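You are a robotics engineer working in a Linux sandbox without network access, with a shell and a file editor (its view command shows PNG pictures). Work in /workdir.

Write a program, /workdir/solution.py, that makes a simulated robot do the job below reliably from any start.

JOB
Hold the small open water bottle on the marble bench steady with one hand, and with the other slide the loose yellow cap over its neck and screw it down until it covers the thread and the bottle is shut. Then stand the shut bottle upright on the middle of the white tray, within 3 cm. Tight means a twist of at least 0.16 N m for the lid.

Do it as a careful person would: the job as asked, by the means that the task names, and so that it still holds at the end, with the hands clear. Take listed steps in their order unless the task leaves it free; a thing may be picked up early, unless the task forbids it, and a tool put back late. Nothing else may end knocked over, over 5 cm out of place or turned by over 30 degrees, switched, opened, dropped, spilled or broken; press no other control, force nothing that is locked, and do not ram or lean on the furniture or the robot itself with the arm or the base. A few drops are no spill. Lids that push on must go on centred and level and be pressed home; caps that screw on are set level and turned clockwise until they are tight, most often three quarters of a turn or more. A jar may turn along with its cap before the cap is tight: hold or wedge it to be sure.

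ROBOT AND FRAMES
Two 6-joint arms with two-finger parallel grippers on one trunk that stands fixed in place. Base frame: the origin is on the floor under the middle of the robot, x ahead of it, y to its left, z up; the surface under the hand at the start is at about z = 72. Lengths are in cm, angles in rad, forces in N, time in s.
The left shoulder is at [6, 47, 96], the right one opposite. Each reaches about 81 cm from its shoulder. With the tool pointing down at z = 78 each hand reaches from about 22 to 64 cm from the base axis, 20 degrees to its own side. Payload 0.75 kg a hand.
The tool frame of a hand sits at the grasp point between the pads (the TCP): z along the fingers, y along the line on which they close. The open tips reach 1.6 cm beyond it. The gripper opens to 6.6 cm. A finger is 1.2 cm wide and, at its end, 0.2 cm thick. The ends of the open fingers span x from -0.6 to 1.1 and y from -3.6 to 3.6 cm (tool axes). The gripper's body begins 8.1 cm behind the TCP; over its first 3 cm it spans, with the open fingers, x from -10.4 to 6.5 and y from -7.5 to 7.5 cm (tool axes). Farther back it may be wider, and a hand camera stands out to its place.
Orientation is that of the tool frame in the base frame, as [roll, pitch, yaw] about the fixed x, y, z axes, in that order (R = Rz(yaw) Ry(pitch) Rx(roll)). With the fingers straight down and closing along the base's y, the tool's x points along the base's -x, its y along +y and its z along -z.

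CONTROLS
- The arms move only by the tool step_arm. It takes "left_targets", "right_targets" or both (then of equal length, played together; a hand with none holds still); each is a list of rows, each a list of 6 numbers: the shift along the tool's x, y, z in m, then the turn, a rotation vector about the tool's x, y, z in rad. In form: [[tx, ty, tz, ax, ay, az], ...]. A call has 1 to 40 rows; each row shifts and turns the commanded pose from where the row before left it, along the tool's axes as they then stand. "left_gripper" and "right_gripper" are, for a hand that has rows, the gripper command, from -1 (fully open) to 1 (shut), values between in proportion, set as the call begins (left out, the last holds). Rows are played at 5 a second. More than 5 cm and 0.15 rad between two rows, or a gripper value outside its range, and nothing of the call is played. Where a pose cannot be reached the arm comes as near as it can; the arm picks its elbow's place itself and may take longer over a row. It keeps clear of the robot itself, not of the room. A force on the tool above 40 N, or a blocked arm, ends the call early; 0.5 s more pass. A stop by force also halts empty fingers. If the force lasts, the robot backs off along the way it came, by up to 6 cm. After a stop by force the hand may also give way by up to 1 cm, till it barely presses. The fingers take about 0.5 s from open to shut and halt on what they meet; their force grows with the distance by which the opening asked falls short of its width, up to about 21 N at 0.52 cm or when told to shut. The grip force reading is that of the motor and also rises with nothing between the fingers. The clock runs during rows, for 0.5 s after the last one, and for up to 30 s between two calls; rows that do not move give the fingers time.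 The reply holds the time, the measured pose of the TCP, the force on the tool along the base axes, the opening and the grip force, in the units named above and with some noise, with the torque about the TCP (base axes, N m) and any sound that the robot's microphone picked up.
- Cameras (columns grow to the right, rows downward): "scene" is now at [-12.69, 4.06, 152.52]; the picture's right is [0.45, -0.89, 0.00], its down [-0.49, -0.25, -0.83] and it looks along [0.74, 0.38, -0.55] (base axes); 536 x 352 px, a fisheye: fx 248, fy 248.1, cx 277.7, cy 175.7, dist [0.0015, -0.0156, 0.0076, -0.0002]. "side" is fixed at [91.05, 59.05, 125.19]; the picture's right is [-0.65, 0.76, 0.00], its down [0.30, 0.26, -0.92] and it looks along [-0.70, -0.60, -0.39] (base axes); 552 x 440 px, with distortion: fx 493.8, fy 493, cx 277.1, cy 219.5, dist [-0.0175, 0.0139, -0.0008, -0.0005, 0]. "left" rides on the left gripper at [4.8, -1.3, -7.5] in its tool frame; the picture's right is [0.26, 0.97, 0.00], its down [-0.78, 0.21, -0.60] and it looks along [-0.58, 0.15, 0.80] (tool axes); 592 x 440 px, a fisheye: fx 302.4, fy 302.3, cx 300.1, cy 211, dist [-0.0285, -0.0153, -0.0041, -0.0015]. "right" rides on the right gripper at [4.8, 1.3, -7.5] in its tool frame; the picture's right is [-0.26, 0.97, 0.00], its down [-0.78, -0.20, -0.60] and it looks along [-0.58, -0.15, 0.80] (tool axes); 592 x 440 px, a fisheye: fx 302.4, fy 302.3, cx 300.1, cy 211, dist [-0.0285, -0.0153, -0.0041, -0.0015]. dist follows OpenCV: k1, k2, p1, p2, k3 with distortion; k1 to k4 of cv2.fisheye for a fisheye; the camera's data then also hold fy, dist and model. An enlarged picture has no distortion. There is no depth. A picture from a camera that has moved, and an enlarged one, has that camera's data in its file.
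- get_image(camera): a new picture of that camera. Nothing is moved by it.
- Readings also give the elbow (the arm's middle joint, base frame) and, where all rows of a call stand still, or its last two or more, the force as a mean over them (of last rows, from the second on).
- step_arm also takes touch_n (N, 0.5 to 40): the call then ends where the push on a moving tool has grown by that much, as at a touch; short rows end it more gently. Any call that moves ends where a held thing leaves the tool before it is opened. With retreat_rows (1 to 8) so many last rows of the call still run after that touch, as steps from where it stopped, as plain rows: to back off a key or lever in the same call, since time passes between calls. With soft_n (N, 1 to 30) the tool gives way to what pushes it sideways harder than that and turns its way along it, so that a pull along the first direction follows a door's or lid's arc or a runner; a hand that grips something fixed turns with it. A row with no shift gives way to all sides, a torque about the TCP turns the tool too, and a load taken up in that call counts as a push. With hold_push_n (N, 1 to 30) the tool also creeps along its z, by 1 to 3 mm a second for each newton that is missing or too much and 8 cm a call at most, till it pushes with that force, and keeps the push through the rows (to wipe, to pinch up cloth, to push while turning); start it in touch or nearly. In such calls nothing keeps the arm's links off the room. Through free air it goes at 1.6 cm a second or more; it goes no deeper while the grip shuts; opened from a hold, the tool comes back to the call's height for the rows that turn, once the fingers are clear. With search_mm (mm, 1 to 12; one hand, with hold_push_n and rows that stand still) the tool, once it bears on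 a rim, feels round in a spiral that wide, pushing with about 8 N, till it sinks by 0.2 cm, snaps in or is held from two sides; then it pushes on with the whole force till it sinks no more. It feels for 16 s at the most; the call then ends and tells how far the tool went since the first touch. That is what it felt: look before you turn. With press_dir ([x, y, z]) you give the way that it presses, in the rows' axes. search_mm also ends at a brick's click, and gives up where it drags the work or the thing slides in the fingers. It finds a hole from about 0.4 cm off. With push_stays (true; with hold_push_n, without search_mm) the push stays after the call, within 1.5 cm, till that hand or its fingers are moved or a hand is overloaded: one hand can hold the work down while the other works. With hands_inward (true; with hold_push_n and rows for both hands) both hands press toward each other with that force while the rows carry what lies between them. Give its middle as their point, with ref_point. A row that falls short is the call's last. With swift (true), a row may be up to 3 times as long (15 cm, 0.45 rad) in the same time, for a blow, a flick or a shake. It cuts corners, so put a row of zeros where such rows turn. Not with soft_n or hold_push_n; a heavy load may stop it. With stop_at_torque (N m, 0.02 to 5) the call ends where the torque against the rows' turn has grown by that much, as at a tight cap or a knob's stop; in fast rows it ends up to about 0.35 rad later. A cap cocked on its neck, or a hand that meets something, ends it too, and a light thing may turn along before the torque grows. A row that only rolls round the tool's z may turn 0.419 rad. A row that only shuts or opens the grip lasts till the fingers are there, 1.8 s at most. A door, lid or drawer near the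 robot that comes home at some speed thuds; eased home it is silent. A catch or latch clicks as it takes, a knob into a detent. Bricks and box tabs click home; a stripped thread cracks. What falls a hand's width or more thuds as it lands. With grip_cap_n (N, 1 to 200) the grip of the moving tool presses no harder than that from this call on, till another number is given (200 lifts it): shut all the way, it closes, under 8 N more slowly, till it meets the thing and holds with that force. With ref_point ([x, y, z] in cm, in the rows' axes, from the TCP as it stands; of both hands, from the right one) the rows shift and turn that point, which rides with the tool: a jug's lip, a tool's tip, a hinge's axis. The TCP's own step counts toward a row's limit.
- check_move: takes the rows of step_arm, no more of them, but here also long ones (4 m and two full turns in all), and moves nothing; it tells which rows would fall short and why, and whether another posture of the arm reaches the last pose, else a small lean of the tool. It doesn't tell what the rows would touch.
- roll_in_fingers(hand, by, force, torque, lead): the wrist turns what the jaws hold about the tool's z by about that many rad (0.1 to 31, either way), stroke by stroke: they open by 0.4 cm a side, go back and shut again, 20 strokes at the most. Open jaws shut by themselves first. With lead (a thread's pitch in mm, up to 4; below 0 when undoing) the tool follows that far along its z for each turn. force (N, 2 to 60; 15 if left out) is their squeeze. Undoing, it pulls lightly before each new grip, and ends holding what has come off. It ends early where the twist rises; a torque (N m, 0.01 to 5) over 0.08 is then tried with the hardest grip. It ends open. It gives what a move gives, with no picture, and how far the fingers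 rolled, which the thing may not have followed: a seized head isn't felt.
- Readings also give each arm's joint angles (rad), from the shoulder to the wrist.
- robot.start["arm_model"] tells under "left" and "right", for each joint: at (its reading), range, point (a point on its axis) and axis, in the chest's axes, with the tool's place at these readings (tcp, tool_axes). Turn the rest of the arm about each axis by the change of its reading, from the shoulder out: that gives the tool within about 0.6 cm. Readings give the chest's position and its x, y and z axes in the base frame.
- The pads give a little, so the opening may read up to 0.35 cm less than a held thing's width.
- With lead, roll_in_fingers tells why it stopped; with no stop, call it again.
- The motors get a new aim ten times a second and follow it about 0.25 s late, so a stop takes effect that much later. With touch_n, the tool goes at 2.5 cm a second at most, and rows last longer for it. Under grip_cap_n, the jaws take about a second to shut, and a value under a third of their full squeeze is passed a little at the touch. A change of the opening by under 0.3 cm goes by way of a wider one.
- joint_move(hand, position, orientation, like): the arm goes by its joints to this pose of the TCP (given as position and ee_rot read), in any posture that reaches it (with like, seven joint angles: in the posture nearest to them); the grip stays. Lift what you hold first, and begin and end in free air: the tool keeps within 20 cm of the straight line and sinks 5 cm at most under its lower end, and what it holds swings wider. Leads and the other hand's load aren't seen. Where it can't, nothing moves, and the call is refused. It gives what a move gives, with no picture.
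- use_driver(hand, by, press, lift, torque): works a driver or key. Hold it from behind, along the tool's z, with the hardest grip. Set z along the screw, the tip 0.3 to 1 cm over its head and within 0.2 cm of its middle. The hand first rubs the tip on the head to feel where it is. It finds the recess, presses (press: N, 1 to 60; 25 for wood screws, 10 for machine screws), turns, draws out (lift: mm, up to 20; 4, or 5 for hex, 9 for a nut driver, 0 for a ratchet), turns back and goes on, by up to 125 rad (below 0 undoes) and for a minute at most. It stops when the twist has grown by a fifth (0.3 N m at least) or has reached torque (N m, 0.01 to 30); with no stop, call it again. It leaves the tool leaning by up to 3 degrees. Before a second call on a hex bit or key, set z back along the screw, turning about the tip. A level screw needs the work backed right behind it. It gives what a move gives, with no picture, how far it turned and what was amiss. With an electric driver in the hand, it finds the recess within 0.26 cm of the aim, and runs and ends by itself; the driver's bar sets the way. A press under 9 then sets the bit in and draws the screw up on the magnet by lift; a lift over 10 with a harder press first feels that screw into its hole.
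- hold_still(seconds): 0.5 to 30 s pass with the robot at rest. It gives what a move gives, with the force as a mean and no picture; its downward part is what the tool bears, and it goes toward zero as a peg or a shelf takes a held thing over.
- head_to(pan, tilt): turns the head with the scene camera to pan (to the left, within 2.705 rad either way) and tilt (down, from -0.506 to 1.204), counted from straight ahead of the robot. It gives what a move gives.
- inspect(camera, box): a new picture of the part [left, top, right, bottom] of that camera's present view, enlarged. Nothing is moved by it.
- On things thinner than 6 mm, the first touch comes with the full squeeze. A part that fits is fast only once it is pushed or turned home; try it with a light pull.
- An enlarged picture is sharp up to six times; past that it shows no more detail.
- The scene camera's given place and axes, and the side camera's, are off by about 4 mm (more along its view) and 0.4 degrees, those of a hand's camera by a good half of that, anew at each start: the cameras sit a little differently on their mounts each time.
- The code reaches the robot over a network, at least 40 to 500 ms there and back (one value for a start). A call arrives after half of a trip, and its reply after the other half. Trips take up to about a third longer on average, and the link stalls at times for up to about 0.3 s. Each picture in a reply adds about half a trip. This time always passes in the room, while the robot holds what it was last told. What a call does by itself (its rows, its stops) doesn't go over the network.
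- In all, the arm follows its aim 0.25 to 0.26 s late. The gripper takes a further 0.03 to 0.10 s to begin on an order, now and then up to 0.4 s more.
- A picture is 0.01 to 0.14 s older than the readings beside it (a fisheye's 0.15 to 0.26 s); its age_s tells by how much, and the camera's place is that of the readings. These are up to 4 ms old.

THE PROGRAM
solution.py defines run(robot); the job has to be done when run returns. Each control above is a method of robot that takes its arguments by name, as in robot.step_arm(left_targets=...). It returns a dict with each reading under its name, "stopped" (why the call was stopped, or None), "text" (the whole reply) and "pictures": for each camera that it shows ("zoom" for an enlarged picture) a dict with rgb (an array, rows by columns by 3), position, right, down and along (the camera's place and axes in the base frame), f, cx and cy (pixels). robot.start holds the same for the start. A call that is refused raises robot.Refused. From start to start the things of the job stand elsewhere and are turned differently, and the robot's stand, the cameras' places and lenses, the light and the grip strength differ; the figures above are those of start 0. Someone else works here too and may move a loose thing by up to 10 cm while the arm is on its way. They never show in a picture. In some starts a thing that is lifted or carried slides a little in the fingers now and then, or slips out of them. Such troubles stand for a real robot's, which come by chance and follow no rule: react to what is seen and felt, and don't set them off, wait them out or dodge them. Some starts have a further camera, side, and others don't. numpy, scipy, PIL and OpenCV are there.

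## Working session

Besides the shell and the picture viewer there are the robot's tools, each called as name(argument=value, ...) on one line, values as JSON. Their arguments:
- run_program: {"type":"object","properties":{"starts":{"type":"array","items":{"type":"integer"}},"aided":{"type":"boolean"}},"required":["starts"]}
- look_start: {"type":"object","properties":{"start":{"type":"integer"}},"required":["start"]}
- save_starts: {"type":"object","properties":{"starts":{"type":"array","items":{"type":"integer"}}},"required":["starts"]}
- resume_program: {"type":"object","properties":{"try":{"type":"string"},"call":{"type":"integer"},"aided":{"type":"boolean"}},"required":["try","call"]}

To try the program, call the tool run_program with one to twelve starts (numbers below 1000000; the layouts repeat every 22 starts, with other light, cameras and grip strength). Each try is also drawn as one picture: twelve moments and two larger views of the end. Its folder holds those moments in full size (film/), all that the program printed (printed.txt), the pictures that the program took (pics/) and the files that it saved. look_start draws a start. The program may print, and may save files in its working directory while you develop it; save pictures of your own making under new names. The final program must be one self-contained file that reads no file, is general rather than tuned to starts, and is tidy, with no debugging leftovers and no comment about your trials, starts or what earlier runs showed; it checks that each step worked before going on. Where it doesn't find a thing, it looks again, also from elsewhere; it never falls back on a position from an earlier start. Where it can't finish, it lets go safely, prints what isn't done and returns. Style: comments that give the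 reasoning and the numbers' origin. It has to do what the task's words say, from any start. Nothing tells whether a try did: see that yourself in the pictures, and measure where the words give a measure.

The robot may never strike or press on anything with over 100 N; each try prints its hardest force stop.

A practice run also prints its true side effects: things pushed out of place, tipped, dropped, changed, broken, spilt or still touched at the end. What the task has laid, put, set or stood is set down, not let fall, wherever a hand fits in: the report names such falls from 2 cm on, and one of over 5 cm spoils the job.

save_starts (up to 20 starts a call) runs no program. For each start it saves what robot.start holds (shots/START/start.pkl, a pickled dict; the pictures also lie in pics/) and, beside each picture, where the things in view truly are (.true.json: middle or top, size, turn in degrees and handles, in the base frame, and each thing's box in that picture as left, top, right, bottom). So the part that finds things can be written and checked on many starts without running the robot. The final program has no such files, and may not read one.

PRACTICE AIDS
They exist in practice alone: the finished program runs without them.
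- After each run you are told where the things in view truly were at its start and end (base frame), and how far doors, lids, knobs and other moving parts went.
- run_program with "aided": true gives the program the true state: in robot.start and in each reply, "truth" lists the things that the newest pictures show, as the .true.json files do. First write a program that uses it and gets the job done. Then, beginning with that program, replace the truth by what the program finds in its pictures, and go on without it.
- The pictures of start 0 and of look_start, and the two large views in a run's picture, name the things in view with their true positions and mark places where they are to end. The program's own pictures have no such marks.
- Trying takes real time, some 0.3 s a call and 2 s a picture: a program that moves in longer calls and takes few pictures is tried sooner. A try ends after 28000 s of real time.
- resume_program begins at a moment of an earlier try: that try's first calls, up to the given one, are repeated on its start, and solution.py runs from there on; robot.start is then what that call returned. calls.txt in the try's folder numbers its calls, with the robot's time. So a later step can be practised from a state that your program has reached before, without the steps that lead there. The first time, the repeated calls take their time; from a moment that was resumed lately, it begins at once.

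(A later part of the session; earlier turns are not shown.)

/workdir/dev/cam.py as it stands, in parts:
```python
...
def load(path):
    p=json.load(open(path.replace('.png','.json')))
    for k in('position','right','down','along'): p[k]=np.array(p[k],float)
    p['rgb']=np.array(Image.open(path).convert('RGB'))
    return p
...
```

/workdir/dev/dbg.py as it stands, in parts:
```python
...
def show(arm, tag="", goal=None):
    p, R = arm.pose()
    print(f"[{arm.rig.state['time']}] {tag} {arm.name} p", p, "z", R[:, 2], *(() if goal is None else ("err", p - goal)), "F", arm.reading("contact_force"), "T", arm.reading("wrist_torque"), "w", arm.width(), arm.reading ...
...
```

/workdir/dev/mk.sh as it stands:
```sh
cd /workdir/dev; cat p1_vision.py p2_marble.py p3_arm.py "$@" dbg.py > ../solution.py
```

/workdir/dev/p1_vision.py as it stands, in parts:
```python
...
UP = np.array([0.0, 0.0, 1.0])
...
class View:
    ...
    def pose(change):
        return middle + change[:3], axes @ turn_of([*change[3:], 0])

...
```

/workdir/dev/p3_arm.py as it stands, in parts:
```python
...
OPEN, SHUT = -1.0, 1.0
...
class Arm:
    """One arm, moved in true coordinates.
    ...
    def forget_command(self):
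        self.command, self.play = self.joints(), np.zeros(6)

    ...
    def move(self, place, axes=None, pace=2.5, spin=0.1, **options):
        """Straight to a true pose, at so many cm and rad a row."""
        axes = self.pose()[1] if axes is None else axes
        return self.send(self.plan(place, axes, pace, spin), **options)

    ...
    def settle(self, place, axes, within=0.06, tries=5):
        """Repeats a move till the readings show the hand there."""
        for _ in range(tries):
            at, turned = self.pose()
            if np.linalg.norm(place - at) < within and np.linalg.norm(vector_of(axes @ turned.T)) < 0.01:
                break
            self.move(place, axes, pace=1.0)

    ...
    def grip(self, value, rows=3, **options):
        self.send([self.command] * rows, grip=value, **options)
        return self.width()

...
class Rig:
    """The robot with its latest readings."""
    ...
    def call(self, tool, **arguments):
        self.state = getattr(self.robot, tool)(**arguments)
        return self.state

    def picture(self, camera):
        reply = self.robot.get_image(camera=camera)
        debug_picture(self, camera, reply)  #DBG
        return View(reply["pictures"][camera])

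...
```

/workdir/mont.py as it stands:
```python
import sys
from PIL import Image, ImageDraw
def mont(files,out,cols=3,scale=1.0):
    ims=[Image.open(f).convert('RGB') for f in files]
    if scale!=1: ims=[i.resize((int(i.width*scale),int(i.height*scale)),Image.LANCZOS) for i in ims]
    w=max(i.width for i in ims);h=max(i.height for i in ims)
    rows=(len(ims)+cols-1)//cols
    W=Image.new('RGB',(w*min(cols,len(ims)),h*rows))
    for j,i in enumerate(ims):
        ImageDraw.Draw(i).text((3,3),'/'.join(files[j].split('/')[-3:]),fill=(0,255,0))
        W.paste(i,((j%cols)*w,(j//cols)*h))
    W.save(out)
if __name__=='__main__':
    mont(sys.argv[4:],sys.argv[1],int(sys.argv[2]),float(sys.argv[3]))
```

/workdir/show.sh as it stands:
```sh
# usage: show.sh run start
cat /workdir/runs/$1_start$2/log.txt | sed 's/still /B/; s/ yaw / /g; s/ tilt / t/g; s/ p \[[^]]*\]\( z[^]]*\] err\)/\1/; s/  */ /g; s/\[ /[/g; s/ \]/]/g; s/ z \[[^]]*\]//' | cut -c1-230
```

```bash
cd /workdir; sh show.sh 022 3 | sed -n 3,22p; echo; sh show.sh 022 7 | sed -n 3,24p; echo;  sh show.sh 022 8 | head -24; ls runs/022_start3/pics | head -30 | tr '\n' ' '
```

```text
survey ring [33.74 -5.07 91.85] cap [39.27 -19.91 72.65] tray (array([37.5, 17. , 73.9]), np.float64(0.20943951023931956)) B[33.4, -5.2, 82.6] 165.0 t0; lid [39.0, -20.0, 72.6] -90.0 t0;
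 check [33.75 -5.08 91.85] B[33.4, -5.2, 82.6] 165.0 t0; lid [39.0, -20.0, 72.6] -90.0 t0;
 look left True (311, 368) shift [-0.29 0.38 0.91] twist [-1.51 -2.81 -0.33]
 check [33.75 -5.13 91.85] B[33.4, -5.2, 82.6] 165.0 t0; lid [39.0, -20.0, 72.6] -90.0 t0;
 neck score 0.145 [-1.27 -0.73 0.12]
 check [33.75 -5.08 91.85] B[33.4, -5.2, 82.6] 165.0 t0; lid [39.0, -20.0, 72.6] -90.0 t0;
 neck score 0.187 [0.12 0.1 -0.03]
 check [33.75 -5.08 91.85] B[33.4, -5.2, 82.6] 165.0 t0; lid [39.0, -20.0, 72.6] -90.0 t0;
 neck score 0.237 [0.08 0.18 -0.18]
 neck score 0.199 [-0.07 0.07 -0.14]
[26.2] body left err [0.15 -0. -0.2] F [-2.9 9.3 9.2] T [0.35 0.13 -0.08] w 6.6 0.1 B[33.4, -5.2, 82.6] 165.0 t0; lid [39.0, -20.0, 72.6] -90.0 t0;
[28.0] held left err [0.01 -0.09 -0.17] F [-2.7 8.6 8.5] T [0.36 0.13 -0.08] w 5.88 32.8 B[33.4, -5.2, 82.7] 165.0 t0; lid [39.0, -20.0, 72.6] -90.0 t0;
 check None B[33.4, -5.2, 82.7] 165.0 t0; lid [39.0, -20.0, 72.6] -90.0 t0;
TROUBLE: the bottle is not where it was B[33.4, -5.2, 82.7] 165.0 t0; lid [39.0, -20.0, 72.6] -90.0 t0;
survey ring [33.75 -5.08 91.85] cap [39.26 -19.9 72.65] tray (array([37.5, 17. , 73.9]), np.float64(0.15707963267948966)) B[33.4, -5.2, 82.6] 165.0 t0; lid [39.0, -20.0, 72.6] -90.0 t0;
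 check [33.75 -5.08 91.85] B[33.4, -5.2, 82.6] 165.0 t0; lid [39.0, -20.0, 72.6] -90.0 t0;
 look left True (316, 363) shift [-0.31 0.33 0.85] twist [-1.5 -2.68 -0.66]
 check [33.75 -5.13 91.85] B[33.4, -5.2, 82.6] 165.0 t0; lid [39.0, -20.0, 72.6] -90.0 t0;
 neck score 0.149 [-1.38 -0.62 0.01]
 check [33.69 -5.13 91.85] B[33.4, -5.2, 82.6] 165.0 t0; lid [39.0, -20.0, 72.6] -90.0 t0;

survey ring [42.22 -9.33 91.85] cap [39.92 -24.72 72.65] tray (array([46. , 16.5, 73.9]), np.float64(0.9424777960769379)) B[41.1, -9.4, 82.6] -122.0 t0; lid [39.0, -25.0, 72.6] -90.0 t0;
 check [42.18 -9.32 91.85] B[41.1, -9.4, 82.6] -122.0 t0; lid [39.0, -25.0, 72.6] -90.0 t0;
 look left True (229, 275) shift [1.17 0.36 0.41] twist [-2.66 2.38 2.22]
 check [42.25 -9.28 91.85] B[41.1, -9.4, 82.6] -122.0 t0; lid [39.0, -25.0, 72.6] -90.0 t0;
 neck score 0.134 [-0.18 0.07 -0.11]
 check [42.25 -9.33 91.85] B[41.1, -9.4, 82.6] -122.0 t0; lid [39.0, -25.0, 72.6] -90.0 t0;
 neck score 0.165 [0.01 -0.05 -0.03]
 check [42.32 -9.33 91.85] B[41.1, -9.4, 82.6] -122.0 t0; lid [39.0, -25.0, 72.6] -90.0 t0;
 neck score 0.192 [-0.14 0.06 -0.13]
 neck score 0.182 [-0.07 0.03 -0.25]
[33.0] body left err [0.05 -0.02 0.16] F [-7.6 10.4 10.2] T [0.31 0.28 0.] w 6.61 0.0 B[41.1, -9.4, 82.6] -122.0 t0; lid [39.0, -25.0, 72.6] -90.0 t0;
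[35.0] held left err [0.09 -0.01 0.18] F [-4. 5.7 7.7] T [0.4 0.4 0.03] w 5.86 26.7 B[41.1, -9.4, 82.7] -122.0 t0; lid [39.0, -25.0, 72.6] -90.0 t0;
 check None B[41.1, -9.4, 82.7] -122.0 t0; lid [39.0, -25.0, 72.6] -90.0 t0;
TROUBLE: the bottle is not where it was B[41.1, -9.4, 82.7] -122.0 t0; lid [39.0, -25.0, 72.6] -90.0 t0;
survey ring [42.25 -9.33 91.85] cap [39.92 -24.72 72.65] tray (array([46. , 16.5, 73.9]), np.float64(0.9424777960769379)) B[41.1, -9.4, 82.6] -122.0 t0; lid [39.0, -25.0, 72.6] -90.0 t0;
 check [42.18 -9.32 91.85] B[41.1, -9.4, 82.6] -122.0 t0; lid [39.0, -25.0, 72.6] -90.0 t0;
 >> None ["left hand out of reach, approached as far as the arm can: row 2 (row 2: the arm can't take that pose from this posture; short by 1.9 cm and 0.0 rad)", "left joints allow a turn about the tool's z of: [5.061, -3.316]"]
TROUBLE: the left hand was stopped on its way B[41.1, -9.4, 82.6] -122.0 t0; lid [39.0, -25.0, 72.6] -90.0 t0;
survey ring [42.25 -9.33 91.85] cap [39.92 -24.72 72.65] tray (array([46. , 16.5, 73.9]), np.float64(0.9424777960769379)) B[41.1, -9.4, 82.6] -122.0 t0; lid [39.0, -25.0, 72.6] -90.0 t0;
 check [42.18 -9.32 91.85] B[41.1, -9.4, 82.6] -122.0 t0; lid [39.0, -25.0, 72.6] -90.0 t0;
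 >> None ["left hand out of reach, approached as far as the arm can: row 2 (row 2: the arm can't take that pose from this posture; short by 1.9 cm and 0.0 rad)", "left joints allow a turn about the tool's z of: [5.061, -3.142]"]
TROUBLE: the left hand was stopped on its way B[41.1, -9.4, 82.6] -122.0 t0; lid [39.0, -25.0, 72.6] -90.0 t0;

 tips 0.948 [0.44 -0.19 -0.5]
 tips 0.87 [-0.04 0.24 0.36]
 look right True (354, 359) shift [0.42 1.01 -0.07] twist [-1.34 -3.22 0.73]
survey ring [35.25 -18.53 91.85] cap [44.25 -19.5 72.65] tray (array([40. , 19.5, 73.9]), np.float64(0.5759586531581288)) B[34.8, -19.0, 82.6] 133.0 t0; lid [44.0, -20.0, 72.6] -90.0 t0;
spot [32. -10. 91.85] -3.0
 look right True (416, 461) shift [-0.02 1.18 0.39] twist [-0.12 -2.96 0.75]
 check [35.2 -18.55 91.85] B[34.8, -19.0, 82.6] 133.0 t0; lid [44.0, -20.0, 72.6] -90.0 t0;
 look right True (359, 409) shift [-0.13 1.28 0.34] twist [0.03 -2.83 1.28]
 ring by hand [35.11 -18.45 91.82] 0.8666666666666667
 look right True (252, 281) shift [-0.21 1.37 0.26] twist [0.19 -2.77 1.63]
 ring by hand [35.17 -18.44 91.79] 0.9166666666666666
[27.4] neck right err [0.15 -0.01 0.01] F [0.7 3.1 -2.2] T [-0.15 0.11 0.03] w 2.5 33.0 B[34.9, -19.0, 82.7] 133.0 t1; lid [44.0, -20.0, 72.6] -90.0 t0;
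[29.0] lift right err [0.09 0.03 0.06] F [-0.9 0.3 -6.5] T [0.26 -0.34 -0.05] w 2.29 32.8 B[34.6, -19.3, 82.7] 133.0 t1; lid [44.0, -20.0, 72.6] -90.0 t0;
[32.0] carried right err [0.15 -0.33 -0.28] F [-7. -13.8 -0.4] T [0.09 -0.43 0.] w 2.25 33.3 B[32.4, -14.4, 82.8] 148.0 t18; lid [44.0, -20.0, 72.6] -90.0 t0;
[33.8] lower right err [0.24 0.76 0.72] F [4.9 4.6 16.4] T [-0.54 0. 0.05] w 2.25 32.8 B[32.5, -13.9, 82.8] 149.0 t20; lid [44.0, -20.0, 72.6] -90.0 t0;
[35.6] lower right err [0.06 0.84 0.66] F [6. 15.7 23.4] T [-0.53 -0.15 0.17] w 2.29 33.7 B[32.4, -13.9, 82.8] 149.0 t20; lid [44.0, -20.0, 72.6] -90.0 t0;
[37.4] lower right err [0.14 0.64 0.59] F [7. 17.7 28.6] T [0.38 -0.53 -0.01] w 2.35 33.1 B[32.4, -14.0, 82.8] 148.0 t19; lid [44.0, -20.0, 72.6] -90.0 t0;
 >> stopped in row 5 (right hand): the force on the tool passed its limit at 40 N (the readings are from after the stop); the commanded pose is now the measured one ["right joints allow a turn about the tool's z of: [3.142, -2.967
[39.1] lower right err [-0.06 0.53 0.45] F [-2.4 -1.5 -0.3] T [-0.16 0.15 -0.04] w 2.26 33.1 B[32.3, -14.2, 82.8] 149.0 t19; lid [44.0, -20.0, 72.6] -90.0 t0;
[40.6] lower right err [0.14 0.44 0.44] F [-0.8 2.6 15.7] T [-0.3 0.27 -0.07] w 2.23 32.5 B[32.4, -14.2, 82.8] 151.0 t19; lid [44.0, -20.0, 72.6] -90.0 t0;
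[42.5] released right err [0.17 -0.16 -0.85] F [0.2 -0.5 3.9] T [0.33 -0.18 -0.06] w 6.6 0.0 B[31.8, -13.5, 82.7] 152.0 t23; lid [44.0, -20.0, 72.6] -90.0 t0;
TROUBLE: the bottle is not to be seen B[29.0, -4.7, 75.1] -159.0 t90; lid [44.0, -20.0, 72.6] -90.0 t0;
TROUBLE: the bottle is not to be seen B[29.0, -4.7, 75.1] -159.0 t90; lid [44.0, -20.0, 72.6] -90.0 t0;
TROUBLE: the bottle is not to be seen B[29.0, -4.7, 75.1] -159.0 t90; lid [44.0, -20.0, 72.6] -90.0 t0;
000_left.json 000_left.png 000_right.json 000_right.png 000_scene.json 000_scene.png 000_side.json 000_side.png 005_scene.json 005_scene.png 006_zoom.json 006_zoom.png 007_zoom.json 007_zoom.png 008_zoom.json 008_zoom.png 010_zoom.json 010_zoom.png 013_left.json 013_left.png 014_zoom.json 014_zoom.png 016_left.json 016_left.png 017_zoom.json 017_zoom.png 019_left.json 019_left.png 021_zoom.json 021_zoom.png 
```

View /workdir/runs/022_start8/film.png

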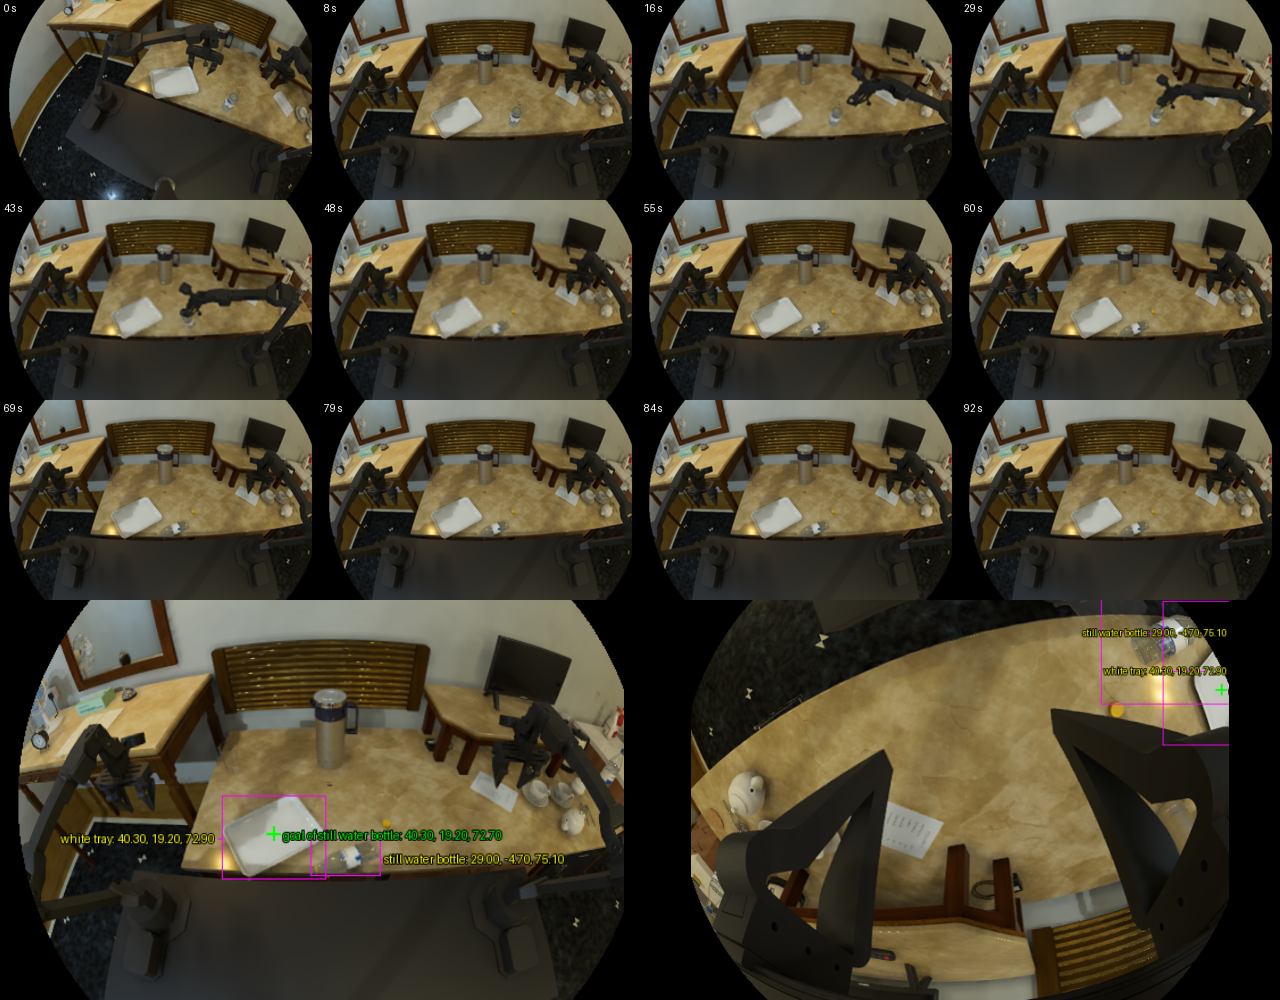

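```bash
cd /workdir; sed -n 14,30p runs/022_start8/calls.txt | cut -c1-100 | tr '\n' ';'; cat > dev/e12.py <<'E'

def run(robot):
    rig=Rig.__new__(Rig); rig.robot=robot
    st=pickle.load(open('/workdir/shots/8/start.pkl','rb'))
    class R: start=st
    rig.robot=R; rig.state=st; rig.right=Arm(rig,'right'); rig.robot=robot
    rig.call('hold_still',seconds=0.5)
    A=rig.right; A.forget_command()
    show(A,'start')
    p,Rr=A.pose()
    for rep in range(3):
        for k in range(1,9):
            A.move(p+0.3*k*UP,Rr,pace=0.3)
            show(A,f'up {0.3*k:.1f}')
            if k in (1,4,8): rig.picture('right')
        for k in range(3): A.move(p-0.1*UP,Rr,pace=0.3)
        show(A,'down')
        A.grip(OPEN); A.settle(p,Rr,0.1,3); A.grip(SHUT,rows=4); show(A,'regrip')
E
sh dev/mk.sh p4_job.py e12.py
```

```text
14 20.3 s get_image;15 22.9 s step_arm;16 23.3 s get_image;17 25.3 s step_arm;18 27.4 s step_arm;19 29.0 s step_arm;20 32.0 s step_arm;21 33.8 s step_arm;22 35.6 s step_arm;23 37.4 s step_arm;24 39.1 s step_arm;25 40.6 s step_arm;26 42.5 s step_arm;27 44.7 s step_arm;28 48.3 s step_arm;29 49.6 s head_to;30 49.9 s get_image;
```

resume_program(try="022_start8", call=18, aided=true)

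```text
start 8: the program ran to its end; ended at 106 s after 58 calls; force stops 0; side effects: water bottle is still touched; picture: runs/023_start8/film.png
truly, at the start (base frame, cm): still water bottle middle [34.8, -19.0, 82.6], turned 133.0 degrees; white tray middle [40.3, 19.2, 72.9], turned -147.0 degrees; lid middle [44.0, -20.0, 72.6], turned -90.0 degrees
truly, at the end (base frame, cm): still water bottle middle [35.2, -18.5, 82.7], turned 134.0 degrees; white tray middle [40.3, 19.2, 72.9], turned -147.0 degrees; lid middle [44.0, -20.0, 72.6], turned -90.0 degrees
```

```bash
cd /workdir; sh show.sh 023 8 | sed 's/ T \[[^]]*\]//; s/; lid.*//'; python3 mont.py /tmp/m.png 3 0.8 $(ls runs/023_start8/pics/*right.png | tail -9 | head -6)
```

```text
 tips 0.87 [-0.04 0.24 0.36]
[28.8] start right p [35.53 -19.82 92.49] F [1.7 3.2 -1.5] w 2.5 32.9 B[34.9, -19.0, 82.7] 133.0 t1
[30.0] up 0.3 right p [35.53 -19.87 92.99] F [0.4 0.5 -14.1] w 2.58 0.9 B[34.9, -19.1, 82.8] 133.0 t1
[31.5] up 0.6 right p [35.52 -19.84 93.46] F [-11.5 -9.8 -5.8] w 2.44 32.8 B[34.9, -19.1, 82.7] 134.0 t1
[32.6] up 0.9 right p [35.6 -19.86 93.48] F [-11.2 -8.3 -5.6] w 2.44 32.9 B[34.9, -19.1, 82.7] 134.0 t1
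[33.8] up 1.2 right p [35.5 -19.82 93.55] F [0.5 0.2 -15.8] w 2.44 33.0 B[34.7, -19.1, 82.8] 134.0 t2
[35.7] up 1.5 right p [35.53 -19.81 94.] F [1.2 1.4 -16.] w 2.44 33.3 B[34.8, -19.0, 83.2] 134.0 t1
[36.9] up 1.8 right p [35.51 -19.79 94.21] F [-0.4 1.3 -16.6] w 2.44 33.2 B[34.8, -19.1, 83.5] 134.0 t1
[38.3] up 2.1 right p [35.51 -19.78 94.8] F [3.3 5.4 -12.2] w 2.44 32.5 B[34.9, -19.0, 84.0] 134.0 t1
[39.5] up 2.4 right p [35.5 -19.84 94.86] F [0.9 -0.9 -16.5] w 2.44 33.1 B[34.9, -19.1, 84.1] 134.0 t1
[46.3] down right p [35.96 -19.39 93.45] F [4.4 8. 31.1] w 2.44 33.1 B[35.1, -18.6, 82.7] 134.0 t2
[54.0] regrip right p [35.52 -19.9 92.53] F [1.3 0.4 -4.8] w 2.52 33.2 B[34.9, -19.0, 82.7] 134.0 t1
[55.2] up 0.3 right p [35.43 -19.96 92.48] F [-0.3 1.1 -8.6] w 2.52 33.2 B[34.8, -19.1, 82.7] 134.0 t1
[57.2] up 0.6 right p [35.48 -19.86 92.85] F [1.6 0. -16.8] w 2.52 33.2 B[34.8, -19.0, 83.0] 134.0 t1
[58.5] up 0.9 right p [35.67 -19.7 93.84] F [1.1 -1.9 -8.3] w 2.4 33.4 B[34.7, -18.9, 82.7] 134.0 t2
[59.7] up 1.2 right p [35.58 -19.64 93.84] F [6.1 5. -1.7] w 2.38 32.7 B[34.6, -18.8, 82.7] 134.0 t2
[61.2] up 1.5 right p [35.41 -19.86 93.88] F [-0.3 1. -11.1] w 2.38 32.9 B[34.5, -19.1, 82.8] 134.0 t2
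[62.6] up 1.8 right p [35.55 -19.97 94.27] F [0. 3.4 -15.6] w 2.38 33.1 B[34.7, -19.2, 83.2] 134.0 t2
[64.0] up 2.1 right p [35.55 -19.86 94.56] F [0.9 -0.9 -15.6] w 2.38 33.5 B[34.7, -19.0, 83.4] 134.0 t2
[65.4] up 2.4 right p [35.5 -19.85 94.91] F [1.3 0.4 -15.7] w 2.38 33.4 B[34.6, -19.0, 83.8] 134.0 t2
[73.0] down right p [35.89 -19.59 93.46] F [-2.4 2.9 32.8] w 2.26 33.1 B[34.7, -18.8, 82.7] 134.0 t2
[81.3] regrip right p [35.55 -19.75 92.63] F [0.2 0.2 -2.2] w 2.53 33.2 B[34.9, -18.6, 82.8] 134.0 t2
[82.5] up 0.3 right p [35.47 -19.84 92.6] F [-0.2 1.5 -7.5] w 2.53 32.8 B[34.8, -18.7, 82.7] 134.0 t2
[84.2] up 0.6 right p [35.42 -19.84 92.77] F [-1.3 0. -10.] w 2.53 32.6 B[34.6, -18.9, 82.9] 134.0 t3
[85.8] up 0.9 right p [35.47 -19.87 93.47] F [1.3 -2. -16.2] w 2.53 33.6 B[34.8, -18.9, 83.6] 134.0 t2
[87.0] up 1.2 right p [35.67 -19.84 93.87] F [0.7 0.6 -14.8] w 2.53 33.4 B[35.1, -18.8, 84.0] 134.0 t2
[88.5] up 1.5 right p [35.54 -19.8 94.24] F [-0.9 1.1 -15.5] w 2.53 33.5 B[34.9, -18.7, 84.4] 134.0 t3
[89.6] up 1.8 right p [35.63 -19.91 94.47] F [1.4 -0.4 -16.2] w 2.53 32.9 B[35.1, -18.9, 84.6] 134.0 t2
[90.8] up 2.1 right p [35.48 -19.81 94.72] F [1.3 -0.4 -15.9] w 2.53 33.1 B[34.9, -18.7, 84.9] 134.0 t2
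[92.0] up 2.4 right p [35.55 -19.75 95.04] F [0.3 1.6 -16.1] w 2.53 32.7 B[34.9, -18.7, 85.2] 134.0 t2
[97.7] down right p [35.72 -19.71 92.57] F [9.5 7.8 8.9] w 2.53 33.3 B[35.1, -18.6, 82.7] 134.0 t2
[105.4] regrip right p [35.7 -19.81 92.55] F [-10.7 -7.2 0.3] w 2.55 32.4 B[35.2, -18.5, 82.7] 134.0 t2
```

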